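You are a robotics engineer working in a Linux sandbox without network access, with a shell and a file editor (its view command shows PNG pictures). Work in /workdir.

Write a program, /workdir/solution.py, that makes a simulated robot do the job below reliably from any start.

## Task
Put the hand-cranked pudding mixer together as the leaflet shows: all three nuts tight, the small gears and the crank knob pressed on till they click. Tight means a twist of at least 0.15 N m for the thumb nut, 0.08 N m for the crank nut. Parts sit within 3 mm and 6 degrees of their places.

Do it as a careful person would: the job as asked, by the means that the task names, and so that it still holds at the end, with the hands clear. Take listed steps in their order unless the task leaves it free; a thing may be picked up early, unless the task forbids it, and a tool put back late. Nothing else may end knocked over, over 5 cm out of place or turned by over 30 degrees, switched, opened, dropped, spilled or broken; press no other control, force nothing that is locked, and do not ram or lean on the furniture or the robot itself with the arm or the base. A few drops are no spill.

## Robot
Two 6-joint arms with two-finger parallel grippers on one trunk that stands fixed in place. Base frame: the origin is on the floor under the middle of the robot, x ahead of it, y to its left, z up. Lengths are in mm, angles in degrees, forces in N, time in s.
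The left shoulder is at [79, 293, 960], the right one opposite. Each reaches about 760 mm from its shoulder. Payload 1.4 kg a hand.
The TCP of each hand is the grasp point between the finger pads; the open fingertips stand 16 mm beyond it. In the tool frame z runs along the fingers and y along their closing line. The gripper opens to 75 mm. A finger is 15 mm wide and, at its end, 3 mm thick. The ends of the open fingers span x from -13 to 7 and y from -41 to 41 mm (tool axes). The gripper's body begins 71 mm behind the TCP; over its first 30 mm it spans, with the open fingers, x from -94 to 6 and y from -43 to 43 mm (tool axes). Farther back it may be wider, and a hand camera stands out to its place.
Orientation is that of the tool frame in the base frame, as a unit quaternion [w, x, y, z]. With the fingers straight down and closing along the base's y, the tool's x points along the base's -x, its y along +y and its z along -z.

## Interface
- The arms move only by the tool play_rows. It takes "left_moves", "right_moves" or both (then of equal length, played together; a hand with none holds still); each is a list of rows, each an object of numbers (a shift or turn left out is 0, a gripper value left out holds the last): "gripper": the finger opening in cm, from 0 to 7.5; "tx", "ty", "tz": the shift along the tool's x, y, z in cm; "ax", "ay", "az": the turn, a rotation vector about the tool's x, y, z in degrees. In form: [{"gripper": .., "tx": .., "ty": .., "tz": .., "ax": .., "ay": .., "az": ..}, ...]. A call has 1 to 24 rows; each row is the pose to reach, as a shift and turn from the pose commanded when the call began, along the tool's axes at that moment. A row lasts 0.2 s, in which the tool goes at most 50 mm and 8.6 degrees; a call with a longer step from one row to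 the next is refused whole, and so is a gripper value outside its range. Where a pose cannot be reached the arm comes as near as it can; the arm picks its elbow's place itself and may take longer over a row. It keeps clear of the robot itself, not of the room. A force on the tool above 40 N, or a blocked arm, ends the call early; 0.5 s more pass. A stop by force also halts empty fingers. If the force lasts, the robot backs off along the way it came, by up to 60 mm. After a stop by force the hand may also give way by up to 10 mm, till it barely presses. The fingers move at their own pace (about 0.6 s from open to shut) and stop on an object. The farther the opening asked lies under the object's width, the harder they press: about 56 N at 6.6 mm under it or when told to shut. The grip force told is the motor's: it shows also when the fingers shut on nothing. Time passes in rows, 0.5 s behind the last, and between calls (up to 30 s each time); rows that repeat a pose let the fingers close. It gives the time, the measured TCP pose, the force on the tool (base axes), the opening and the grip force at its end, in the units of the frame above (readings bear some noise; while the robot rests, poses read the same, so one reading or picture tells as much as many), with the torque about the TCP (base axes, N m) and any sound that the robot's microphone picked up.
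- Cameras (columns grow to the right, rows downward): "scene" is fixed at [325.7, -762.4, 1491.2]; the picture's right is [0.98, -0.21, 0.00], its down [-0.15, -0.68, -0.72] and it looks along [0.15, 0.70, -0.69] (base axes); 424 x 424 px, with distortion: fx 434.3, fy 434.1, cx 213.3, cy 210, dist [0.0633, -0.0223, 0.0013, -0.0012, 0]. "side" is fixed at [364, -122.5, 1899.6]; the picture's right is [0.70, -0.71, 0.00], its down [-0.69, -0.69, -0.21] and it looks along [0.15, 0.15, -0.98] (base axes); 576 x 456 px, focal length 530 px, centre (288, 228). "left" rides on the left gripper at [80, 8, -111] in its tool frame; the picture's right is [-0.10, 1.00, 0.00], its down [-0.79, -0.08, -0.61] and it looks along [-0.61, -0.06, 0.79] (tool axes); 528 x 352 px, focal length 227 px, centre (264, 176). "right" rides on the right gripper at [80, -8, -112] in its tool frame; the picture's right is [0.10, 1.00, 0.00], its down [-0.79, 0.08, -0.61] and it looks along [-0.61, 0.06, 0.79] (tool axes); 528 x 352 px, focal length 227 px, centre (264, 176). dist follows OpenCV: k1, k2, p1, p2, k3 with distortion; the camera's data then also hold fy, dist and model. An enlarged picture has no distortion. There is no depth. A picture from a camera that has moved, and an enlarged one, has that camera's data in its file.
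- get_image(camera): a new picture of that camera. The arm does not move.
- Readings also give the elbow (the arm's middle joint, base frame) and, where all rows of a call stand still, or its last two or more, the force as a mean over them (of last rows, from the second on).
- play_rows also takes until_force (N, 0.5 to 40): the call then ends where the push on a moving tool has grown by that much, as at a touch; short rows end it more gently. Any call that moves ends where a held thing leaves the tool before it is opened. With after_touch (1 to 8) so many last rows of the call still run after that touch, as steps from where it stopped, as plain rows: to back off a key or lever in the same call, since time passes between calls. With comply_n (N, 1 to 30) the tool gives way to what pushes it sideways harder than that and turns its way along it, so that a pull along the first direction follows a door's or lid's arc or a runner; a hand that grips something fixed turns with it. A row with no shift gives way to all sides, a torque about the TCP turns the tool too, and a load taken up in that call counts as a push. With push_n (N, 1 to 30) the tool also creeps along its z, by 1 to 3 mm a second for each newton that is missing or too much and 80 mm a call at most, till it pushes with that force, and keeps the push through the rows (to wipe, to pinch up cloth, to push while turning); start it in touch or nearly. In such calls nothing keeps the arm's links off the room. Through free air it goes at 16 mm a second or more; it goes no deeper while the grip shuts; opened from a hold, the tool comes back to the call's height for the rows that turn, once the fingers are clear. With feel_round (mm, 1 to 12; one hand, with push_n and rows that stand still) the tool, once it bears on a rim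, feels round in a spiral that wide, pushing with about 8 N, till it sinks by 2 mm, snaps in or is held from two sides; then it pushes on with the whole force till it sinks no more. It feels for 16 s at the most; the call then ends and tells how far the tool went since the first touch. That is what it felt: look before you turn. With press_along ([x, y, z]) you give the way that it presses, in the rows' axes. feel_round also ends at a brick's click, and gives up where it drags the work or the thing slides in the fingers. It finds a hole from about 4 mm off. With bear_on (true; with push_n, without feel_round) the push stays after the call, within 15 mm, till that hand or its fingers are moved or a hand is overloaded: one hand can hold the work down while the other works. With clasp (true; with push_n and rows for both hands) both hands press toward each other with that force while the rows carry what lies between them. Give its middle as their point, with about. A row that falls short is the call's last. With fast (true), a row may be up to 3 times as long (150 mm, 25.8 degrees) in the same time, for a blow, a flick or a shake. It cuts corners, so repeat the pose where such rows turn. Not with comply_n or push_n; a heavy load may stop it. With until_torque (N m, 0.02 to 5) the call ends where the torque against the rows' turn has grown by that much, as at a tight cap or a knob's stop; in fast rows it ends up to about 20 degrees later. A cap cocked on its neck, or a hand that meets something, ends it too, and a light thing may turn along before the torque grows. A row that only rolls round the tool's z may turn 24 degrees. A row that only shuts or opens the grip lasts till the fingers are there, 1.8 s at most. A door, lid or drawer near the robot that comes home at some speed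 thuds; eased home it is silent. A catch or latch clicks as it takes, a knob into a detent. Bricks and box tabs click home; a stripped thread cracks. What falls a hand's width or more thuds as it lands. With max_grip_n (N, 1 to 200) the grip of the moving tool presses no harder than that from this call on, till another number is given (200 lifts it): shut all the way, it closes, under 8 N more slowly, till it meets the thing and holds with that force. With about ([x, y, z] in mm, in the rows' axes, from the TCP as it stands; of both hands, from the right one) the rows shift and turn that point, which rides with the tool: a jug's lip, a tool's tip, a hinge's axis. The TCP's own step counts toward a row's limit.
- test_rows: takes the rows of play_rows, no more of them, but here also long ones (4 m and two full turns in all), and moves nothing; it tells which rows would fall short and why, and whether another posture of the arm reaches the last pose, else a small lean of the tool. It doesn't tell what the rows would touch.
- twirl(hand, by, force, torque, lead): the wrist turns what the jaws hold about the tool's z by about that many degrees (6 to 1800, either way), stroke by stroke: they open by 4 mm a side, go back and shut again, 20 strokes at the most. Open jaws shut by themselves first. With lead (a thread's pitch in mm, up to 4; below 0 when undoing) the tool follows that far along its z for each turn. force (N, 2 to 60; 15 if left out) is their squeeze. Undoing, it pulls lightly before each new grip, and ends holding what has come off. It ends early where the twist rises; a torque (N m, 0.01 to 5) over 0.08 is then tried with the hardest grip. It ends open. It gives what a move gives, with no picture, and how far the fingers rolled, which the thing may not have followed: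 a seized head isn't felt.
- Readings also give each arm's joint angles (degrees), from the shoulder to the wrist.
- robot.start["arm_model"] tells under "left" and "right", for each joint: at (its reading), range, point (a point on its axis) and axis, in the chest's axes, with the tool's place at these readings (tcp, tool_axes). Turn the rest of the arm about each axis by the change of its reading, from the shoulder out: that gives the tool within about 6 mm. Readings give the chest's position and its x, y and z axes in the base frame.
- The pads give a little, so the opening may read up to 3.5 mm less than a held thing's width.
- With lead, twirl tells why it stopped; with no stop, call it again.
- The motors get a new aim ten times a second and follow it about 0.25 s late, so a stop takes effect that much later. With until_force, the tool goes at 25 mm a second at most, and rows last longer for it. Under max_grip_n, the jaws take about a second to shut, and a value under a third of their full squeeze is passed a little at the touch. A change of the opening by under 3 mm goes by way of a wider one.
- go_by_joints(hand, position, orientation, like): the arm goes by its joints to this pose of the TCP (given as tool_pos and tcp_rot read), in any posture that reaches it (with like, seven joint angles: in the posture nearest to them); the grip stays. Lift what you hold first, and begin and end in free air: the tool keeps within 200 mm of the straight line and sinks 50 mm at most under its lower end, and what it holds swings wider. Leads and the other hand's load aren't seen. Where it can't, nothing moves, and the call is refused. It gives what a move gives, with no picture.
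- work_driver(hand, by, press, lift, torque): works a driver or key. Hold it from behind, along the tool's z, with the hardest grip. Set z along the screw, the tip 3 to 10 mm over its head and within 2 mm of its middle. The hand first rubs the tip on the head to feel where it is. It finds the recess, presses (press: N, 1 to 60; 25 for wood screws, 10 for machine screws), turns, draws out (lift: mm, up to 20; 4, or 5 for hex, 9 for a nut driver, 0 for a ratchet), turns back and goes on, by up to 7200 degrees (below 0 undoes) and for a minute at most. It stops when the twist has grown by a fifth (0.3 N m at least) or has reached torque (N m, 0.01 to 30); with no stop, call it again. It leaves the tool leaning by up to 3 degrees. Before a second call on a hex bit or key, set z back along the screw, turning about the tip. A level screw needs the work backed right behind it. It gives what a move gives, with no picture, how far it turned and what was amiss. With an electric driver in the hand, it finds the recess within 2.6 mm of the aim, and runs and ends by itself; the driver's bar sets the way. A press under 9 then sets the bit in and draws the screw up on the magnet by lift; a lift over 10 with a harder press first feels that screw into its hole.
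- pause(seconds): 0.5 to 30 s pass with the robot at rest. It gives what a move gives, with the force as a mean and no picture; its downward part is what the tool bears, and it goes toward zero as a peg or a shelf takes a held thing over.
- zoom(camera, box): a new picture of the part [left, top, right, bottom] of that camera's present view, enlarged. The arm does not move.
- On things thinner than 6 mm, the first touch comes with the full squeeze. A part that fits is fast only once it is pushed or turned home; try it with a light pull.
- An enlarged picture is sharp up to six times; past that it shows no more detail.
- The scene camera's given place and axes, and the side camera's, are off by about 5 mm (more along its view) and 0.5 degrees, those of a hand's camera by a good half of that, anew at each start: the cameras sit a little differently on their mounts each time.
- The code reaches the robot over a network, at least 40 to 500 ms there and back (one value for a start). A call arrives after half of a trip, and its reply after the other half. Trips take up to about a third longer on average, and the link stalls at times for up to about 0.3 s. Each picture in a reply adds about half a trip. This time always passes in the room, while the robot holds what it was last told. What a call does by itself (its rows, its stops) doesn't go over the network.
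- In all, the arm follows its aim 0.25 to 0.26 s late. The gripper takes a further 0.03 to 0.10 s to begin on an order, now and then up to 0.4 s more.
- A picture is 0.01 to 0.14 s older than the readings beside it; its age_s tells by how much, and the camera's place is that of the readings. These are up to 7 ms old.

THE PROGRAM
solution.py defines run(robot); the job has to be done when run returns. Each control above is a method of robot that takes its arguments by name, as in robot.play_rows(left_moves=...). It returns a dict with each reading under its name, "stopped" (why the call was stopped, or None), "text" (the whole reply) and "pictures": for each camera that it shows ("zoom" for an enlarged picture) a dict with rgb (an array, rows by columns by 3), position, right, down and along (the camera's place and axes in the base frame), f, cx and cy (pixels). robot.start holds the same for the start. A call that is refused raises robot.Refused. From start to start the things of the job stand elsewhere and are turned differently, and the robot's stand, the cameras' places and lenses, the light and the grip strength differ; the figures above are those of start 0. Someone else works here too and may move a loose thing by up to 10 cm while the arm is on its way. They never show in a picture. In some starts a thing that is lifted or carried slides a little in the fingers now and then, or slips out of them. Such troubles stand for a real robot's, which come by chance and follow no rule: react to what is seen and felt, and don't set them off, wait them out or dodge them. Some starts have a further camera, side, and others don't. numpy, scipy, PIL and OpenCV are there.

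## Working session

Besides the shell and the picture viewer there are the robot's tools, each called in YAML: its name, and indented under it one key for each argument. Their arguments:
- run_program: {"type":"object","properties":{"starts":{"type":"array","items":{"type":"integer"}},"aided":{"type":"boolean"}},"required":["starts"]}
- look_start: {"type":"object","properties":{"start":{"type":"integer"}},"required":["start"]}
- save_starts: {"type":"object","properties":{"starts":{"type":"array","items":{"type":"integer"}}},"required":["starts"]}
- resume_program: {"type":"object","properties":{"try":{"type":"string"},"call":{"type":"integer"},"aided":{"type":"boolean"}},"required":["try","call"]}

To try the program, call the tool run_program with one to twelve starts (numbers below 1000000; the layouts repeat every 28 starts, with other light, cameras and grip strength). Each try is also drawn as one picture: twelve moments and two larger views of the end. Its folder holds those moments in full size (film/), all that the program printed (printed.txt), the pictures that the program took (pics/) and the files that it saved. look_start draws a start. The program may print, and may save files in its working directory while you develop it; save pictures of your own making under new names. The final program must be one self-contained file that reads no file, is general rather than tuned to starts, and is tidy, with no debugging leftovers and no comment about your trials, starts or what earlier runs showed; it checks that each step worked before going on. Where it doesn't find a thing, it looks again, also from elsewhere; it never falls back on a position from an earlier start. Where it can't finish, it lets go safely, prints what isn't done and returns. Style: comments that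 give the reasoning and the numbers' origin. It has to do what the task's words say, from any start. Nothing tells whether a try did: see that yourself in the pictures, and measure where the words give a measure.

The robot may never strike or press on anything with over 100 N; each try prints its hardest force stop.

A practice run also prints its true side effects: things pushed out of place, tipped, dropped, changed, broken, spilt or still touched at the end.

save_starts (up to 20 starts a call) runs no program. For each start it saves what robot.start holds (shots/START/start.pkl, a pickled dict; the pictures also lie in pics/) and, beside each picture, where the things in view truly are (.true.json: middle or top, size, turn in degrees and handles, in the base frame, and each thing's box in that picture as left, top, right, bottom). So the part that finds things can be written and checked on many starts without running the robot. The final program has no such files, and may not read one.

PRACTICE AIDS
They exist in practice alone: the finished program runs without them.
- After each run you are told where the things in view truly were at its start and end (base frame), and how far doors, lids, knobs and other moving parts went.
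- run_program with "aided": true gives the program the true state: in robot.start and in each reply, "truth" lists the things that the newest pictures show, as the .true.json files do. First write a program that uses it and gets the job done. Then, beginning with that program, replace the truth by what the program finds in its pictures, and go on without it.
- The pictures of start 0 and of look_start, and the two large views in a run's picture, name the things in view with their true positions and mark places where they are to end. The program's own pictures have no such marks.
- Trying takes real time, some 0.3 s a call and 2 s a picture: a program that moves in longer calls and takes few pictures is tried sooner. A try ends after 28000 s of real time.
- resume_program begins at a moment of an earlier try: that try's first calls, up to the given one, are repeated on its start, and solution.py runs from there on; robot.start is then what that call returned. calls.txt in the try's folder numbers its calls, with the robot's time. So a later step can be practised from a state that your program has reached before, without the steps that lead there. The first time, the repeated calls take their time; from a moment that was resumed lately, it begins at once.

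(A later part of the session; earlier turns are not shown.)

```bash
cd /workdir && cat src/80_hands.py
```

```text
# ======================================================================================
# Taking, carrying and putting down
# ======================================================================================

def levelled(T, yaw=None):
    return upright(T[:3, 3], yaw_of(T) if yaw is None else yaw)


class Handler(Lookout):

    def __init__(self, robot):
        super().__init__(robot)
        self.reserved = []      # outlines on the table within which nothing may be put down
        self.known_table = None
        self.workplace = None   # where the bowl is to stand
        self.tried = []         # (kind, pose of the tool) of all takings so far

    def on_table(self, point):
        """How far inside the stretch that is known to be table a point lies: things stood all round it."""
        if self.known_table is None:
            feet = [apply(thing.T, thing.kind.rim) for thing in self.things if thing is not self.bowl]
            self.known_table = cv2.convexHull(np.concatenate(feet)[:, :2].astype(np.float32))
        return cv2.pointPolygonTest(self.known_table, (float(point[0]), float(point[1])), True)

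    # ---- one part ----

    def pick(self, thing, arm, grip):
        """Take a standing part. The hand keeps its planned heading where the part is round."""
        yaw = yaw_of(thing.T) if thing.kind.spins is ANY else None

        def tool():
            return levelled(thing.T, yaw) @ inv(grip.hold)

        def hover():
            T = hover_over(arm, tool(), grip.rise)
            if T is None:
                raise Trouble(f"the {thing.kind.name} is just out of reach in this grip")
            return T

        self.tried.append((thing.kind, tool()))
        self.go(arm, hover(), grip.gape)
        arm.approach(hover())
        if not self.look_at(arm, thing, 10):
            self.lose(thing)
            raise Trouble(f"the {thing.kind.name} is not where it was")
        arm.approach(hover())
        arm.move(tool(), pace=8)
        debug("down", gap(arm.T, tool()))
        self.look_at(arm, thing, 3)
        for _ in range(2):
            miss = gap(arm.T, tool())
            if norm(miss[:2]) > 1.8 or abs(miss[2]) > 1.5:
                arm.play([nudged(arm.aim, -0.7 * miss)])
                debug("down", gap(arm.T, tool()))
        arm.play([arm.aim] * 2, 0)
        debug("shut", gap(arm.T, tool()), arm.opening, arm.reply[arm.name + "_grip_force"])
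        if not grip.holds(arm.opening):
            self.lose(thing)
            raise Trouble(f"the fingers did not get hold of the {thing.kind.name}")
        hold = inv(arm.T) @ thing.T
        # The fingers have drawn the handle to the middle between them.
        arm.held, arm.hold = thing, shifted(hold, [0, -apply(hold, thing.kind.handles[grip.handle][0])[1], 0])
        arm.grip = grip
        if thing.T[2, 3] < TABLE + 9 and norm((thing.T - self.bowl.T)[:2, 3]) > 80:
            thing.home = upright(thing.T[:3, 3], yaw_of(thing.T))
        self.lift(arm)
        self.sight_held(arm, arm.close_up(apply(arm.T @ arm.hold, thing.shape.corners), 12))

    def lift(self, arm):
        """Draw the held part straight up, off the table or off the pin that it is on."""
        points = apply(arm.T @ arm.hold, arm.held.kind.points)
        self.withdraw(arm, max(15, 6 - self.relief([arm.held]).room(points[points[:, 2] < points[:, 2].min() + 4], 0)))
        self.check_hold(arm)

    def check_hold(self, arm):
        if not arm.grip.holds(arm.opening):
            raise Trouble(f"the {arm.held.kind.name} has slipped in the fingers")

    def let_go(self, arm):
        thing, grip = arm.held, arm.grip
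        thing.T, arm.held = arm.T @ arm.hold, None
        arm.play([arm.aim] * 2, grip.gape)
        arm.settle()
        self.withdraw(arm, grip.rise)

    def withdraw(self, arm, rise):
        """Straight up, or as far as the arm's reach allows."""
        for height in np.arange(rise, 0, -4):
            hover = hover_over(arm, arm.T, height)
            if hover is not None:
                arm.move(hover, pace=8)
                return

    def put_down(self, arm, T):
        thing, tool = arm.held, T @ inv(arm.hold)
        self.go(arm, shifted(tool, 12 * UP))
        arm.approach(shifted(tool, 8 * UP), 2)
        arm.move(shifted(tool, -2 * UP), pace=2.5)
        debug("put", gap(arm.T, tool), arm.force)
        self.let_go(arm)
        thing.T = upright([*thing.T[:2, 3], T[2, 3]], yaw_of(thing.T))
        if not self.look_at(arm, thing, 10):
            self.lose(thing)
            raise Trouble(f"the {thing.kind.name} did not stay where it was put down")

    def takes(self, thing, makeshift=False):
        """The ways to take a part, best first. A way that has been tried there counts as worse."""
        takes = takings(self.arms, thing.kind, thing.T, self.relief([thing]), makeshift)
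        for kind, tool in self.tried:
            if kind is thing.kind and norm((tool - thing.T)[:3, 3]) < 150:
                for take in takes:
                    apart = gap(thing.T @ inv(take.grip.hold), tool)
                    take.cost += 2.0 * (norm(apart[:3]) < 20 and norm(apart[3:]) < 25)
        return sorted(takes, key=lambda take: take.cost)

    def ways_to_take(self, thing):
        """The best ways to take a part; whatever is in the way of all of them is set aside first."""
        for _ in range(3):
            takes = self.takes(thing)
            if not takes or takes[0].cost > 6.5:
                takes = sorted(takes + self.takes(thing, makeshift=True), key=lambda take: take.cost)
            if takes:
                return takes
            others = sorted((other for other in self.loose() if other is not thing),
                            key=lambda other: norm(other.T[:3, 3] - thing.T[:3, 3]))[:5]
            for blocker in others + [None]:
                relief = self.relief([thing] + ([blocker] if blocker else others))
                takes = takings(self.arms, thing.kind, thing.T, relief, True)
                if takes:
                    break
            else:
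                break
            hand = apply(thing.T @ inv(takes[0].grip.hold), hand_points(75, 1))
            self.reserved.append(cv2.convexHull(hand[:, :2].astype(np.float32)))
            try:
                self.set_aside(blocker or others[0])
            finally:
                self.reserved.pop()
        raise Trouble(f"no hand can take the {thing.kind.name}")

    def spots(self, thing, wanted, relief):
        """Free places for a part, best first: handy for the arm that works at `wanted`."""
        arm, found = reach_of(self.arms, wanted)[0], []
        middle = thing.kind.middle
        for x in range(280, 640, 20):
            for y in range(-700, 701, 20):
                spot = np.array([x, y, 0.0])
                floor = float(relief.under(spot))
                if floor < TABLE + 5 and self.on_table(spot) > 25 and norm(apply(thing.T, middle)[:2] - spot[:2]) > 30:
                    far = norm((spot - arm.linkage.base)[:2])
                    cost = max(far - 420, 300 - far, 0) / 30 + norm((spot - wanted)[:2]) / 400
                    found.append((cost + 0.8 * sum(relief.under(spot, beside) > floor + 9 for beside in (44, 60)), spot + floor * UP))
        return sorted(found, key=lambda pair: pair[0]), middle

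    def set_aside(self, thing, goals=None, wanted=None):
        """Put a part on a free and handy spot, turned as nearly as may be like one of the goals."""
        takes, relief = self.ways_to_take(thing), self.relief([thing])
        wanted = goals[0][:3, 3] if goals else self.workplace[:3, 3]
        spots, middle = self.spots(thing, wanted, relief)
        best, tried = None, 0
        for cost, spot in spots:
            if best and (best.cost < cost + takes[0].cost + 0.5 or tried > 12):
                break
            poses = [upright(spot, yaw_of(thing.T) + spin) @ pose(-middle) for spin in ANY]
            poses = [T for T in poses if self.is_free(thing, T, relief)]
            tried += bool(poses)
            for T in poses if goals and thing.kind.spins is not ANY else [None] * bool(poses):
                askew = 0 if T is None else min(abs(wrap(yaw_of(T) - yaw_of(goal))) for goal in goals) / 30
                move = bringing(takes[:60], poses if T is None else [T], 25, relief)
                if move and (not best or move.cost + cost + askew < best.cost):
                    best = Move(move.cost + cost + askew, move.arm, move.grip, move.goal)
        if not best:
            raise Trouble(f"there is no place to put the {thing.kind.name}")
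        debug("ASIDE", thing.kind.name, thing.T[:3, 3].round(), best.arm.name, best.grip.tilt, best.grip.handle, round(best.cost, 1), best.goal[:3, 3].round(), round(yaw_of(best.goal)))
        self.put_down(best.arm, self.take_for(thing, best))

    def is_free(self, thing, T, relief):
        rim = apply(T, thing.kind.rim)
        if relief.under(apply(T, thing.kind.points), 14).max() > T[2, 3] + 0.5 or min(map(self.on_table, rim[::4])) < 5:
            return False
        return not any(cv2.pointPolygonTest(outline, (float(x), float(y)), True) > -12
                       for outline in self.reserved for x, y, _ in rim[::2])

    def take_for(self, thing, move):
        """Take the part, and return its goal: a round one's is turned so that the hand's heading is as planned."""
        self.pick(thing, move.arm, move.grip)
        goal = move.goal
        if thing.kind.spins is ANY:
            goal = levelled(goal, yaw_of(goal @ inv(move.grip.hold) @ move.arm.hold))
        return goal

    def align(self, arm, seat, above, looks=2, away=np.zeros(3)):
        """Bring the held part to `above` mm over its seat (a pose in the bowl's frame), by sight."""
        def tool():
            return shifted(self.bowl.T @ seat, above * UP) @ inv(arm.hold)

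        for k in range(looks):
            arm.approach(tool(), 2, away)
            self.sight_both(arm)
            debug("align", gap(arm.T @ arm.hold, shifted(self.bowl.T @ seat, above * UP)), arm.lag)
        arm.approach(tool(), 1, away)

    def sight_both(self, arm):
        """See the held part and the mixer from the same place, so that the arm's errors cancel."""
        wide = arm.picture()
        close = arm.close_up(apply(arm.T @ arm.hold, arm.held.shape.corners), 12)
        wide.T = close.T
        self.check_hold(arm)
        if not self.sight_held(arm, close):
            raise Trouble(f"the {arm.held.kind.name} can't be made out in the fingers")
        wide.cover = close.cover = arm.cover()
        if not self.sight_mixer([wide, close]):
            raise Trouble("the bowl is not where it was")

    # ---- the bowl ----

    def choose_workplace(self):
        """Where the bowl should stand, so that an upright hand can turn all three nuts."""
        start, others, options = levelled(self.bowl.T), [t for t in self.things if t not in [self.bowl] + self.mounted], []
        for dx in range(-260, 1, 15):
            for dy in range(-120, 121, 15):
                for turn in range(-90, 91, 15):
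                    T = nudged(start, np.array([dx, dy, 0, 0, 0, turn]))
                    far = [reach_of(self.arms, apply(T, [x, 0, 0]))[1] for x in (-STUD, 0, STUD)]
                    other = max(norm((T[:3, 3] - arm.linkage.base)[:2]) for arm in self.arms)
                    cost = sum(max(r - 430, 330 - r, 0) for r in far) / 14 + max(other - 500, 0) / 40
                    if self.on_table(T[:3, 3]) > 35:
                        options.append((cost + math.hypot(dx, dy) / 200 + abs(turn) / 50, T))
        best = None
        for cost, T in sorted(options, key=lambda pair: pair[0]):
            if best and best[0] <= cost:
                break
            swept = swept_by(slide_poses(start, T), others)
            if all(thing.kind.handles for thing in swept):
                cost += sum(2.0 if thing.kind in (BEATER, BRIDGE, LID) else 0.8 for thing in swept)
                if (not best or cost < best[0]) and self.rim_grip(T, swept):
                    best = cost, T, swept
        if not best:
            raise Trouble("there is no place within reach for the bowl")
        debug("WORKPLACE", round(best[0], 1), start[:3, 3].round(), best[1][:3, 3].round(), round(yaw_of(best[1])), [t.kind.name for t in best[2]])
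        return best[1]

    def rim_grip(self, T, but=()):
        """The best (arm, pose of the tool on the bowl) for sliding the bowl to T."""
        relief, on_bowl = self.relief([self.bowl, *self.mounted, *but]), Relief(self.mounted)
        poses, found = slide_poses(levelled(self.bowl.T), T), []
        for arm in self.arms:
            for grip in rim_grips():
                if (arm.joints_for(shifted(poses[0] @ grip, 45 * UP)) is not None
                        and strain(arm, poses[0] @ grip, 30, on_bowl) is not None):
                    costs = [strain(arm, P @ grip, 30, relief) for P in poses[:-1:4] + poses[-1:]]
                    if None not in costs:
                        # Pulled by the point that leads, the bowl follows without twisting the grip.
                        leads = unit(poses[0][:3, :3] @ (grip[:3, 3] * [1, 1, 0])) @ unit(T[:3, 3] - poses[0][:3, 3])
                        found.append((max(costs) - leads, arm, grip))
        return min(found, key=lambda option: option[0])[1:] if found else None

    def at_workplace(self):
        miss = gap(self.bowl.T, self.workplace)
        return norm(miss[:2]) < 25 and abs(miss[5]) < 12

    def bring_bowl(self):
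        self.workplace = self.choose_workplace()
        if self.at_workplace():
            return
        poses = slide_poses(levelled(self.bowl.T), self.workplace)
        track = np.concatenate([apply(T, at_height(ring(112), 0)) for T in poses] + [apply(poses[-1], BOWL.rim)])
        self.reserved.append(cv2.convexHull(track[:, :2].astype(np.float32)))
        try:
            for thing in sorted(swept_by(poses, self.loose()), key=lambda thing: thing.T[0, 3]):
                self.set_aside(thing)
        finally:
            self.reserved.pop()
        found = self.rim_grip(self.workplace)
        if not found:
            raise Trouble("no hand can take the bowl's rim")
        arm, grip = found

        def tool(back=0):
            return levelled(self.bowl.T) @ grip @ pose([0, 0, -back])

        self.go(arm, tool(35), 30)
        arm.approach(tool(35))
        if not self.sight_mixer([arm.picture()], 6):
            raise Trouble("the bowl is not where it was")
        arm.approach(tool(30))
        arm.move(tool(), pace=8)
        arm.play([arm.aim] * 2, 0)
        debug("rim", arm.opening, gap(arm.T, tool()))
        held = inv(arm.T) @ self.bowl.T
        self.workplace[2, 3] = self.bowl.T[2, 3]
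        path = slide_poses(levelled(self.bowl.T), self.workplace)
        aims = [arm.aim]
        for T in path:
            aims += between(aims[-1], arm.aim_for(shifted(T @ grip, 1.0 * UP)), 8)
        arm.play(aims[1:] + aims[-1:])
        debug("slid", arm.opening, arm.force, gap(arm.T @ held, self.workplace))
        self.shift_mixer(levelled(arm.T @ held))
        arm.play([arm.aim] * 2, 30)
        arm.move(arm.T @ pose([0, 0, -35]), pace=8)
        self.find_mixer()
        debug("BOWL", gap(self.bowl.T, self.workplace))
```

```bash
cd /workdir && cat src/85_mixer.py src/90_run.py
```

```text
# ======================================================================================
# Putting the mixer together
# ======================================================================================

class Step:
    """One picture of the leaflet. The seats are poses on the bowl, or on the part `on`.

    Heights over the seat, from the parts' sizes: at `arrival` the part first comes alongside
    something, at `entry` it meets its pin, and a nut comes to `rest` on its thread. It passes what is
    alongside `swerve` mm farther out."""

    def __init__(self, kind, seats, entry, arrival=0, on=None, swerve=0, clicks=False, rest=0, pitch=0, torque=0):
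        self.kind, self.seats, self.entry, self.arrival = kind, seats, entry, max(entry, arrival)
        self.on, self.swerve, self.clicks = on, swerve, clicks
        self.rest, self.pitch, self.torque = rest, pitch, torque


def pair(x, z):
    return [pose([x, 0, z]), pose([-x, 0, z])]


# The torques are a third over those asked for; at about 0.25 N m the bowl would turn on the table.
STEPS = (
    Step(BEATER, pair(SOCKET, 7), entry=20, arrival=83),
    Step(BRIDGE, [pose([0, 0, 90])], entry=22),
    Step(THUMB_NUT, pair(STUD, 98), entry=14, rest=7.5, pitch=1.25, torque=0.2),
    Step(SMALL_GEAR, pair(SOCKET, 98), entry=13, clicks=True),
    Step(LARGE_GEAR, [pose([0, 0, 98])], entry=45.5),
    Step(COVER, [pose([0, 0, 98])], entry=12, arrival=46),
    Step(CRANK, [pose([0, 0, 24.5])], entry=9.5, arrival=21, on=LARGE_GEAR),
    Step(CRANK_NUT, [pose([0, 0, 133.4])], entry=10.1, rest=6.1, pitch=1.0, torque=0.11),
    Step(KNOB, [pose([THROW, 0, 7.8])], entry=15, on=CRANK, clicks=True),
    Step(LID, [upright([0, 0, 84.5], yaw) for yaw in (0, 180)], entry=5.5, arrival=37, swerve=3),
)


class Fitter(Handler):

    def seats_of(self, step):
        """The step's seats in the bowl's frame. The gears may have turned, so a part that bears one is looked at."""
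        if not step.on:
            return step.seats
        bearer = next(thing for thing in self.mounted if thing.kind is step.on)
        arm = self.find_mixer()
        view = arm.close_up(apply(bearer.T, at_height(ring(2 * bearer.kind.extent), 20)), 3)
        found = self.search(view, bearer, 2, 180)
        debug("bearer", round(found.score, 2), gap(found.T, bearer.T))
        if found.score > 0.4:
            bearer.T = levelled(bearer.T, yaw_of(found.T))
        on_bowl = inv(self.bowl.T) @ bearer.T
        # Of a hexagon's six ways, this is the one along the bridge.
        return [levelled(on_bowl, wrap(yaw_of(on_bowl), bearer.kind.period)) @ seat for seat in step.seats]

    def fetch(self, kind, seats, rise):
        """Take a part of that kind so that it can be brought down on one of the seats from `rise` mm
        above. Returns the arm and the seat."""
        for hop in range(5):
            goals, options = spun([self.bowl.T @ seat for seat in seats], kind.spins), []
            things = [thing for thing in self.loose() if thing.kind is kind]
            for thing in things:
                move = bringing(self.takes(thing), goals, rise, self.relief([thing]))
                options += [(move, thing)] if move else []
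            move, thing = min(options, key=lambda option: option[0].cost, default=(None, None))
            if move and move.cost < 9 + 3 * hop:
                debug("FETCH", kind.name, thing.T[:3, 3].round(), move.arm.name, move.grip.tilt, round(move.cost, 1))
                return move.arm, levelled(inv(self.bowl.T) @ self.take_for(thing, move))
            self.set_aside(thing or min(things, key=lambda thing: reach_of(self.arms, thing.T[:3, 3])[1]), goals)
        raise Trouble(f"no hand can bring the {kind.name} to its place")

    def offset(self, T, seat):
        """The shift and turn of pose T from a seat, along the bowl's axes."""
        return gap(inv(self.bowl.T) @ T, seat)

    def lower(self, arm, seat, above, pace=2.0):
        """Go down to `above` mm over the seat, and see where the held part has got to. The arm gives
        way by about 1 mm to the newton, so aiming too low presses only lightly."""
        arm.move(shifted(self.bowl.T @ seat, above * UP) @ inv(arm.hold), pace)
        return self.sight_offset(arm, seat)

    def sight_offset(self, arm, seat):
        force = arm.force
        self.sight_both(arm)
        debug("  at", self.offset(arm.T @ arm.hold, seat), "F", force, "true", truth_near(self, arm.held.kind, seat))
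        return self.offset(arm.T @ arm.hold, seat)

    def wiggle(self, arm):
        """Rock and twist the held part under the present push, by some 3 mm at its rim."""
        swing = min(math.degrees(3.4 / arm.held.kind.extent), 8)
        part, tool = arm.T @ arm.hold, arm.T
        moves = [np.r_[1.5 * heading(phase), min(swing, 2) * heading(phase + 90) + swing * heading(phase / 2)[1] * UP]
                 for phase in range(0, 721, 40)]
        arm.play([nudged(arm.aim, gap(nudged(part, move) @ inv(arm.hold), tool)) for move in moves] + [arm.aim])

    def press_home(self, arm, seat, step):
        """Bring a part that has started on its pin all the way down. Returns whether it got there."""
        def is_home(offset):
            return offset[2] - step.rest < 1.8 and (norm(offset[3:5]) < 2.5 or step.kind.extent < 30)

        if step.clicks:
            for force in (4, 8, 14, 20):
                if not arm.clicked:
                    arm.play([arm.aim] * 5, push_n=force, press_along=(-UP @ arm.T[:3, :3]).round(3).tolist())
                    debug("  push", force, arm.force)
            return self.sight_offset(arm, seat)[2] < (3.0 if arm.clicked else 0.8)
        offset = self.offset(arm.T @ arm.hold, seat)
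        seat = shifted(seat, offset[:3] * [1, 1, 0])        # the pin now guides it
        for _ in range(8):
            # In stages, so that it can't press with more than 12 N where it catches on the way.
            before, offset = offset[2], self.lower(arm, seat, max(offset[2] - 12, step.rest - 4), 3)
            if not is_home(offset) and offset[2] > before - 8:
                self.wiggle(arm)
                offset = self.sight_offset(arm, seat)
                if not is_home(offset) and offset[2] > before - 2:
                    return False
            if is_home(offset):
                return True
        return False

    def insert(self, arm, seat, step, away):
        """Put the held part on its pin; where it lands on top, lift it and aim again.

        A pin takes a part from about 1 mm off, and sight may err as much. `odds` tells, for each
        offset as seen, how likely it is to be the true place; each miss lowers it there."""
        shifts = np.stack(np.meshgrid(np.arange(-4, 4.1, 0.25), np.arange(-4, 4.1, 0.25), [0.0]), -1)[:, :, 0]
        odds = (1 + (shifts ** 2).sum(2) / 2.5) ** -2
        arm.clicked = False
        for attempt in range(12):
            best = cv2.GaussianBlur(odds, (0, 0), 3).argmax()       # the arm lands within 0.75 mm of its aim
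            aim = shifted(seat, shifts.reshape(-1, 3)[best])
            self.align(arm, aim, step.entry + 5, 1 if attempt else 2, away)
            offset = self.lower(arm, aim, step.entry - 7) + np.r_[(aim - seat)[:3, 3], 0, 0, 0]
            if offset[2] < max(step.entry - 3, (step.entry + step.rest) / 2) and self.press_home(arm, seat, step):
                return
            debug("STUCK", attempt, (aim - seat)[:2, 3], offset[:2])
            odds *= 1 - 0.85 * np.exp(-((shifts[..., :2] - offset[:2]) ** 2).sum(2) / 1.3)
            clear = step.entry + 5 - self.offset(arm.T @ arm.hold, seat)[2]
            arm.play(arm.line(shifted(arm.aim, (clear + arm.read[2, 3] - arm.aim[2, 3]) * UP), 4))
        raise Trouble(f"the {step.kind.name} does not go on")

    def sight_seated(self, arm, thing, seat):
        """Where a part that has been let go truly sits: its offset from the seat, or None if it isn't there."""
        if not self.sight_mixer([arm.picture()]):
            return None
        view = arm.close_up(apply(thing.T, thing.shape.corners), 6)
        blockers = self.blockers(view, thing.T[:3, 3], [thing])
        starts = thing.T, self.bowl.T @ levelled(seat, yaw_of(inv(self.bowl.T) @ thing.T))
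        best = max((fit([view], thing.shape, T, [1, 1, 3, 2, 2, 4], blockers, reach) for T in starts for reach in (1.5, 3)),
                   key=lambda found: found.score)
        debug("SEATED", thing.kind.name, round(best.score, 2), self.offset(best.T, seat), "true", truth_near(self, thing.kind, seat))
        if best.score < 0.35:
            return None
        thing.T = best.T
        return self.offset(best.T, seat)

    def mount(self, step):
        """Fetch a part of the step and put it on a free seat."""
        taken = [apply(inv(self.bowl.T) @ thing.T, thing.kind.middle) for thing in self.mounted if thing.kind is step.kind]
        seats = [seat for seat in self.seats_of(step)
                 if all(norm(apply(seat, step.kind.middle) - middle) > 30 for middle in taken)]
        arm, seat = self.fetch(step.kind, seats, step.arrival + 16)
        thing, passing = arm.held, seat @ pose([0, step.swerve, 0])
        away = (self.bowl.T @ seat)[:3, 1] * (step.swerve > 0)
        self.go(arm, shifted(self.bowl.T @ passing, (step.arrival + 12) * UP) @ inv(arm.hold))
        if step.arrival > step.entry:
            self.align(arm, passing, step.arrival + 6, 1, away)
            arm.move(shifted(self.bowl.T @ passing, (step.entry + 10) * UP) @ inv(arm.hold), 6)
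        self.insert(arm, seat, step, away)
        self.let_go(arm)
        seat = shifted(seat, step.rest * UP)
        offset = self.sight_seated(arm, thing, seat)
        if offset is not None and not arm.clicked and (offset[2] > 2.8 or norm(offset[3:5]) > 5.5 + 10 * (step.kind.extent < 30)):
            raise Trouble(f"the {step.kind.name} does not sit right")
        thing.T = self.bowl.T @ levelled(seat, yaw_of(inv(self.bowl.T) @ thing.T) if step.kind.extent < 60 else None)
        self.mounted.append(thing)

    # ---- nuts ----

    def winding(self, seat, kind):
        """The arm, its grip and the longest run of the hand's headings in which it can hold a nut on its stud."""
        relief, best = self.relief(), None
        for tilt in (0, 10, 20, 30):
            grip = Grip(kind, 1, 0, tilt, 10)
            for arm in self.arms:
                out = self.bowl.T[:3] @ seat[:, 3] - arm.linkage.base
                run, middle = [], math.degrees(math.atan2(out[1], out[0]))
                for yaw in middle + np.arange(-120, 121, 10):
                    tool = levelled(self.bowl.T @ seat, yaw) @ inv(grip.hold)
                    fits = strain(arm, tool, grip.gape, relief) is not None and all(
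                        arm.joints_for(shifted(tool, up * UP), 6) is not None for up in (0, 30))
                    run = run + [yaw] if fits else []
                    if len(run) > 3 and (not best or len(run) - tilt / 4 > best[0]):
                        best = len(run) - tilt / 4, arm, grip, run[-1], run[0]
        if not best:
            raise Trouble(f"no hand can turn the {kind.name}")
        return best[1:]

    def wind(self, nut, step):
        """Screw a nut that rests on its thread down and tight, stroke by stroke, looking after each."""
        seat = min(step.seats, key=lambda seat: norm(self.offset(nut.T, seat)[:3]))
        arm, grip, first, last = self.winding(seat, nut.kind)
        debug("WIND", arm.name, grip.tilt, round(first - last))

        def tool(yaw, above):
            return shifted(levelled(self.bowl.T @ seat, yaw), above * UP) @ inv(grip.hold)

        def sweep(a, b, above, pace, **options):
            aims = [arm.aim]
            for yaw in np.linspace(a, b, math.ceil(abs(b - a) / pace) + 2)[1:]:
                aims += between(aims[-1], arm.aim_for(tool(yaw, above)), 20)
            stopped = arm.play(aims[1:], **options)
            return stopped, (a + b) / 2 + wrap(yaw_of(arm.T @ grip.hold) - (a + b) / 2)

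        def look():
            if not self.sight_mixer([arm.picture()]):
                raise Trouble("the bowl is not where it was")
            if not self.look_at(arm, nut, 2):
                self.lose(nut)
                raise Trouble(f"the {nut.kind.name} is no longer on its stud")
            seen = self.offset(nut.T, seat)[2]
            nut.T = shifted(levelled(self.bowl.T @ seat, yaw_of(nut.T)), max(seen, 0) * UP)
            return seen

        def stroke(height, angle, pace, squeeze, torque):
            """Returns whether the twist has risen by that torque, and the nut's height."""
            arm.play([arm.aim], 0, max_grip_n=squeeze)
            stopped, yaw = sweep(first, first - angle, height - 3, pace, until_torque=torque)
            debug("  stroke", round(first - yaw), bool(stopped), arm.opening, arm.reply[arm.name + "_moment"], (stopped or "")[25:60])
            height = max(height - step.pitch * (first - yaw) / 360, 0)
            arm.play([arm.aim], grip.gape)
            sweep(yaw, first, height, 7)
            arm.settle()
            nut.T = shifted(levelled(self.bowl.T @ seat, yaw_of(nut.T)), height * UP)
            height = look()
            debug("  height", round(height, 1), truth_near(self, nut.kind, seat))
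            return "torque" in (stopped or ""), height

        self.go(arm, tool(first, step.rest + 20), grip.gape)
        arm.approach(tool(first, step.rest + 20))
        height = look()
        arm.move(tool(first, height), pace=6)
        # Twice the strokes that the thread needs. The soft grip slips before the bowl would turn.
        for _ in range(math.ceil(720 * step.rest / step.pitch / (first - last))):
            stopped, height = stroke(height, first - last, 7, 14, 0.08)
            if stopped and height < 1.2:
                break
        else:
            raise Trouble(f"the {nut.kind.name} does not wind down")
        for _ in range(6):
            before = self.bowl.T
            stopped, height = stroke(0, 20, 2, 30, step.torque)
            if stopped or abs(gap(self.bowl.T, before)[5]) > 3:
                nut.tight = True
                break
        arm.play(arm.line(arm.aim_for(tool(first, 25)), 8), max_grip_n=200)
        if not nut.tight:
            raise Trouble(f"the {nut.kind.name} does not get tight")

    # ---- the whole job ----

    def do(self, step):
        """Whatever is left of a step."""
        while True:
            if self.workplace is None:
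                self.bring_bowl()
            done = [thing for thing in self.mounted if thing.kind is step.kind]
            slack = [thing for thing in done if step.pitch and not thing.tight]
            if slack:
                self.wind(slack[0], step)
            elif len(done) < len(step.seats):
                self.mount(step)
            else:
                return
            dump(self, step.kind.name.replace(" ", "") + str(len(done)) + "t" * bool(slack))

    def free_hand(self):
        """Leave the busy hand empty and clear of things. A part that it still holds goes back where it stood."""
        arm = self.busy
        arm.rest()
        arm.adrift = True
        arm.settle()
        if arm.held and arm.opening < 4:
            arm.held.T = arm.T @ arm.hold
            self.lose(arm.held)
            arm.held = None
        if arm.held:
            self.lift(arm)
            self.put_down(arm, arm.held.home)
        else:
            arm.play([arm.aim] * 2, min(arm.opening + 12, 75), max_grip_n=200)
            self.withdraw(arm, 30)

    def persist(self, job):
        """Do a job; after any trouble, take stock and go on from there."""
        for attempt in range(8):
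            try:
                if attempt:
                    self.free_hand()
                    self.find_mixer()
                    if self.workplace is not None and not self.at_workplace():
                        self.workplace = None
                self.find_missing()
                return job()
            except Trouble as trouble:
                print(f"Trying again: {trouble}.")
                debug("TROUBLE", trouble); on_trouble(self)
        raise Trouble("it went wrong too often")


def run(robot):
    robot = Tap(robot)
    fitter, left = Fitter(robot), list(STEPS)
    try:
        fitter.learn_arms()
        fitter.persist(lambda: surveyed(fitter))
        while left:
            fitter.persist(lambda: fitter.do(left[0]))
            left.pop(0)
    except Trouble as trouble:
        print(f"Giving up: {trouble}. Not fitted: " + ", ".join(step.kind.name for step in left) + ".")
    for job in [fitter.free_hand] * bool(left) + [functools.partial(fitter.park, arm) for arm in fitter.arms]:
        try:
            job()
        except Trouble as trouble:
            print(f"A hand is not quite clear: {trouble}.")
    if not left:
        print("The mixer is put together.")
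    debug("THE END", [step.kind.name for step in left]); final_truth(fitter)
```

```bash
cd /workdir && for f in build.py lint.py log.sh pics.py lib.py state.py tap.py truth.py; do echo "--- $f"; cat dev/$f; done; cat /tmp/sub.py; ls runs | tail -12; ls runs/034_start2
```

```text
--- build.py
#!/usr/bin/env python3
"""build.py [exp.py [state.pkl]]  (dev build)"""
import sys,glob,pickle,base64,zlib,math
src=''.join(open(f).read() for f in sorted(glob.glob('/workdir/src/*.py')))
src+=''.join(open('/workdir/dev/'+f).read() for f in('tap.py','truth.py','state.py'))
if len(sys.argv)>2:
    raw=open(sys.argv[2],'rb').read(); blob=base64.b64encode(zlib.compress(raw)).decode(); print('call',pickle.loads(raw)['calls'])
    src+=f'BLOB={blob!r}\n'
if len(sys.argv)>1: src+=open(sys.argv[1]).read()
compile(src,'solution','exec'); open('/workdir/solution.py','w').write(src)
--- lint.py
import ast,builtins,symtable,sys,re
src=open('/workdir/solution.py').read(); top=symtable.symtable(src,'s','exec')
known={s.get_name() for s in top.get_symbols() if s.is_assigned() or s.is_imported() or s.is_namespace()}|set(dir(builtins))
def walk(t):
    for s in t.get_symbols():
        if s.is_global() and s.is_referenced() and s.get_name() not in known: print('undefined',s.get_name(),'in',t.get_name())
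        if t.get_type()=='function' and s.is_local() and not s.is_referenced() and not s.is_parameter() and s.get_name()!='_' and not any(s.get_name() in [x.get_name() for x in c.get_symbols()] for c in t.get_children()): print('unused',s.get_name(),'in',t.get_name())
    for c in t.get_children(): walk(c)
walk(top)
tree=ast.parse(src)
defs={n.name for n in ast.walk(tree) if isinstance(n,(ast.FunctionDef,ast.ClassDef))}
stores={n.attr for n in ast.walk(tree) if isinstance(n,ast.Attribute) and isinstance(n.ctx,ast.Store)}|{t.id for n in ast.walk(tree) if isinstance(n,ast.ClassDef) for a in n.body if isinstance(a,ast.Assign) for t in ast.walk(a) if isinstance(t,ast.Name)}
for n in ast.walk(tree):
    if isinstance(n,ast.Attribute) and isinstance(n.value,ast.Name) and n.value.id in('self','arm','fitter','step','thing','grip','view','kind','nut') and n.attr not in defs|stores: print('attr?',n.value.id,n.attr,n.lineno)
for d in sorted(defs|stores):
    if len(re.findall(r'\b'+d+r'\b',src))<2 and d not in('run','__init__'): print('never used',d)
--- log.sh
#!/bin/bash
# log.sh run_start  -> the main events
grep -E "^(FETCH|ASIDE|WORKPLACE|BOWL|TROUBLE|   truth|SURVEY|SEATED|WIND|THE END|bearer|== STATE trouble|Traceback)|STUCK" runs/$1/debug.txt | awk '/^STUCK/{n++;next}{if(n)print "  stuck x" n; n=0; print}' | sed 's/  */ /g; s/\[ /[/g; s/ \]/]/g' | cut -c1-${2:-200}
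--- pics.py
exec(open('/workdir/dev/orb.py').read())
KK={k.name:k for k in PARTS+(BOWL,TRAY,TUBE)}
def load(path):
    d=json.load(open(path+'.json')); d['rgb']=np.array(Image.open(path+'.png').convert('RGB')); return View(d)
exec(open('/workdir/dev/tap.py').read().split('def debug')[0]); exec(open('/workdir/dev/truth.py').read()); exec(open('/workdir/dev/state.py').read())
def world(path,start=0,cls=Fitter):
    st=pickle.load(open(path,'rb')); r=type('R',(),{})(); r.start=pickle.load(open(f'/workdir/shots/{start}/start.pkl','rb')); r.start.update(st['start']); r.seen=[]
    return load_state(cls(r),st)
def view_of(a,path,opening):
    v=load(path); a.read=v.told@inv(a.told_mount); a.opening=opening; v.T=a.T@a.mount; v.cover=a.cover(); return v
def debug(*a): print(*a)
def at_state(run,tag,n=2,back=0):
    d=f'/workdir/runs/{run}'; L=world(f'{d}/state_{tag}.pkl'); calls=pickle.load(open(f'{d}/state_{tag}.pkl','rb'))['calls']
    fs=[f[:-5] for f in sorted(glob.glob(d+'/pics/*.json'),key=lambda f:int(f.split('/')[-1].split('_')[0])) if '.true' not in f and int(f.split('/')[-1].split('_')[0])<=calls]
    a=L.busy; fs=fs[len(fs)-n-back:len(fs)-back]
    return L,a,[view_of(a,f,a.opening) for f in fs]
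def overlay(L,a,v,up=1,gain=1,extra=()):
    items=[(L.mixer(),L.bowl.T)]+([(a.held.shape,v.T@inv(a.mount)@a.hold)] if a.held else [])+list(extra)
    v=copy.copy(v); v.cover=v.cover[:1]
    return draw(v,items,up,gain=gain)
--- lib.py
import glob, pickle, json, sys, os
_src=''.join(open(f).read() for f in sorted(glob.glob('/workdir/src/*.py')))
exec(compile(_src,'src','exec'))
from PIL import Image, ImageDraw
sys.path.insert(0,'/workdir/dev')
from mont import mont
def draw(view,items,up=1,things=(),gain=1.0):
    im=np.clip(view.rgb*float(gain),0,255).astype(np.uint8)
    im=cv2.resize(im,None,fx=up,fy=up,interpolation=cv2.INTER_CUBIC)
    for k,(shape,T) in enumerate(items):
        p,t,w=view.outline(shape,T,list(things)+[i for j,i in enumerate(items) if j!=k])
        if len(p)==0: continue
        for u in (view.pixels(apply(T,p))+.5)*up-.5:
            cv2.circle(im,(int(round(u[0]*16)),int(round(u[1]*16))),8*(up>1)+4,[(255,0,255),(255,255,0),(0,255,255)][k%3],-1,cv2.LINE_AA,4)
    return im
def quat_pose(p,q): return pose(p,Rotation.from_quat([q[1],q[2],q[3],q[0]]).as_matrix())
def topview(view,T,z,ext,res,gain=1.):
    xs=np.arange(ext[0],ext[1],res); ys=np.arange(ext[3],ext[2],-res)
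    X,Y=np.meshgrid(xs,ys); P=apply(T,np.stack([X,Y,0*X+z],-1))
    return np.clip(sample(view.rgb,view.pixels(P))*float(gain),0,255).astype(np.uint8)
--- state.py
import base64, zlib
KINDS={k.name:k for k in PARTS+(BOWL,TRAY,TUBE)}
def dump(L,tag):
    th=L.things
    d=dict(things=[(t.kind.name,t.T,t.home,t.tight) for t in th],mounted=[th.index(t) for t in L.mounted],
        start={k:L.robot.start0[k] for k in('arm_model','chest position')},busy=L.arms.index(L.busy),tried=[(k.name,T) for k,T in L.tried],
        arms=[dict({k:getattr(a,k) for k in('errors','aim','lag','tries','mount','told_mount','hold','read','opening')},held=th.index(a.held) if a.held in th else None,
                   grip=a.grip and dict(vars(a.grip),kind=a.grip.kind.name)) for a in L.arms],
        attrs={k:v for k,v in vars(L).items() if isinstance(v,(int,float,bool,np.ndarray,np.floating))})
    n=len(L.robot.log)-1+L.robot.before
    d['calls']=n; pickle.dump(d,open(f'state_{tag}.pkl','wb')); debug('== STATE',tag,'call',n,'t',round(time.time()-T0))
def load_state(L,d,live=False):
    L.things=[]
    for n,T,home,tight in d['things']:
        t=Thing(KINDS[n],pose(T[:3,3],Rotation.from_matrix(T[:3,:3]).as_matrix())); t.home,t.tight=home,tight; L.things.append(t)
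    L.mounted=[L.things[i] for i in d['mounted']]; L.busy=L.arms[d['busy']]; L.tried=[(KINDS[n],T) for n,T in d['tried']]
    L.bowl=[t for t in L.things if t.kind is BOWL][0]; vars(L).update(d['attrs'])
    for a,s in zip(L.arms,d['arms']):
        vars(a).update({k:v for k,v in s.items() if not(live and k in('read','opening'))}); a.held=None if s['held'] is None else L.things[s['held']]; a.told_mounts=[a.told_mount]
        if s['grip']: a.grip=Grip.__new__(Grip); vars(a.grip).update(s['grip'],kind=KINDS[s['grip']['kind']])
    return L
def restore(cls,robot,blob):
    d=pickle.loads(zlib.decompress(base64.b64decode(blob)))
    st=dict(robot._r.pause(seconds=0.5)); st.update(d['start'])
    st['pictures']={n:robot._r.get_image(camera=n)['pictures'][n] for n in('left','right')}
    robot.start=robot.start0=st; robot.before=d['calls']+3
    return load_state(cls(robot),d,True)
def truth_near(L,kind,seat):
    T=L.robot.seen; b=[t for t in T if t['name']=='mixer bowl']
    if not b: return None
    b=b[0]
    yaw=b['yaw']+np.clip(wrap(yaw_of(L.bowl.T)-b['yaw'],180),-.5,.5)+180*(abs(wrap(yaw_of(L.bowl.T)-b['yaw']))>90)
    B=inv(upright(np.array(b['centre'])-[0,0,56],yaw))
    c=[(gap(B@shifted(true_thing(t).T,(t['centre'][2]-t['size'][2]/2-t['foot_top_z'][0])*UP),seat),t) for t in T if NAMES.get(t['name']) is kind]
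    if not c: return None
    g,t=min(c,key=lambda p:norm(p[0][:3]))
    return f"{g[:3].round(1)} y{round(g[5])} t{t['tilt']}"+(f" BOWLTILT {b['tilt']}" if b['tilt'] else '')
T0=time.time(); NT=[0]
def on_trouble(L):
    NT[0]+=1; dump(L,f'trouble{NT[0]}')
    debug('   truth:','; '.join(f"{t['name']} {t['centre']} y{t['yaw']} t{t['tilt']}" for t in L.robot.seen if t['name'] in NAMES and (t['tilt']>4 or NAMES[t['name']] in L.missing() or t['name']=='mixer bowl' or any(a.held and a.held.kind is NAMES[t['name']] for a in L.arms))))
def surveyed(L):
    dump(L,'surveyed')
    tr=[t for t in L.robot.every.values() if t['name'] in NAMES]; b=[t for t in tr if t['name']=='mixer bowl']
    if b:
        off=L.bowl.T[:3,3]+56*UP-b[0]['centre']; tr=[true_thing(t,off) for t in tr]; out=[]
        for t in L.things:
            e=min([(round(norm((t.T-x.T)[:2,3])),round(wrap(yaw_of(t.T)-yaw_of(x.T),t.kind.period or 1e-6)*(t.kind.period>20))) for x in tr if x.kind is t.kind]+[(999,0)])
            if t.kind is not TUBE and (e[0]>4 or abs(e[1])>4): out.append(f'{t.kind.name} {e}')
        debug('SURVEY off:',out,'missing',[k.name for k in L.missing()])
def final_truth(L):
    if not L.robot.truth: return
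    L.robot.get_image(camera='scene')
    for t in L.mounted: debug('FINAL',t.kind.name,truth_near(L,t.kind,inv(L.bowl.T)@t.T))
--- tap.py

import pickle, time
np.set_printoptions(suppress=True, linewidth=200, precision=2)
def debug(*a):
    with open('debug.txt','a') as f: print(*a,file=f)
class Tap:
    """records calls"""
    def __init__(s, robot):
        s._r = robot; s.start = s.start0 = robot.start; s.Refused = robot.Refused; s.log = [('start', {}, None)]; s.truth = robot.start.get('truth'); s.before=0
        s.seen=list(s.truth or []); s.pics=0; s.every={}
    def __getattr__(s, name):
        f = getattr(s._r, name)
        def g(**kw):
            try: r = f(**kw)
            except s.Refused as e:
                debug('REFUSED',name,e); raise
            s.log.append((name, kw, None))
            extra=[l for l in r['text'].split('\n') if not any(k in l for k in('time:','_tool_pos','_tcp_rot','_contact_force','_moment','_grip_','_joint angles','_elbow','chest','joints allow','mean force','.png','age_s','the torque grew'))]
            if extra and name not in('get_image','zoom'): debug('   >>',len(s.log)-1+s.before,name,' | '.join(extra)[:400])
            if r.get('truth'):
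                s.truth = r['truth']; names={t['name'] for t in s.truth}
                s.seen=list(s.truth)+[t for t in s.seen if t['name'] not in names]
                for t in s.truth: s.every[t['name'],tuple(t['centre'][:2])]=t
            s.last=r
            return r
        return g
--- truth.py
NAMES={'mixer bowl':BOWL,'wire beater':BEATER,'gear bridge':BRIDGE,'large gear':LARGE_GEAR,'gear cover':COVER,'crank arm':CRANK,'splash lid':LID,'small gear':SMALL_GEAR,'thumb nut':THUMB_NUT,'crank nut':CRANK_NUT,'crank knob':KNOB,'grey lid tray':TRAY,'grey gear tray':TRAY}
def true_thing(t,off=(0,0,0)):
    k=NAMES[t['name']]; c={CRANK:[22,0,0],LID:[0,64,0]}.get(k,[0,0,0])
    return Thing(k,upright([*(np.array(t['centre'])+off)[:2],t['foot_top_z'][0]],t['yaw'])@pose(-np.array(c,float)))
def sub(p,*pairs):
    p='/workdir/'+p
    s=open(p).read()
    for a,b in pairs:
        assert s.count(a)==1,(p,a,s.count(a))
        s=s.replace(a,b)
    open(p,'w').write(s)
def cut(p,a,b,new):
    p='/workdir/'+p
    s=open(p).read(); assert s.count(a)==1,(p,a,s.count(a)); i=s.index(a); j=s.index(b,i+1) if b else len(s)
    open(p,'w').write(s[:i]+new+s[j:])
033_start29
033_start34
033_start35
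033_start4
033_start40
033_start44
033_start46
033_start59
034_start11
034_start2
034_start5
034_start8
calls.txt
debug.txt
film
film.png
pics
printed.txt
solution.py
state_beater0.pkl
state_beater1.pkl
state_bridge0.pkl
state_cover0.pkl
state_crankarm0.pkl
state_cranknut0.pkl
state_largegear0.pkl
state_smallgear0.pkl
state_smallgear1.pkl
state_surveyed.pkl
state_thumbnut0.pkl
state_thumbnut1.pkl
state_thumbnut1t.pkl
state_thumbnut2t.pkl
state_trouble1.pkl
state_trouble10.pkl
state_trouble11.pkl
state_trouble2.pkl
state_trouble3.pkl
state_trouble4.pkl
state_trouble5.pkl
state_trouble6.pkl
state_trouble7.pkl
state_trouble8.pkl
state_trouble9.pkl
```

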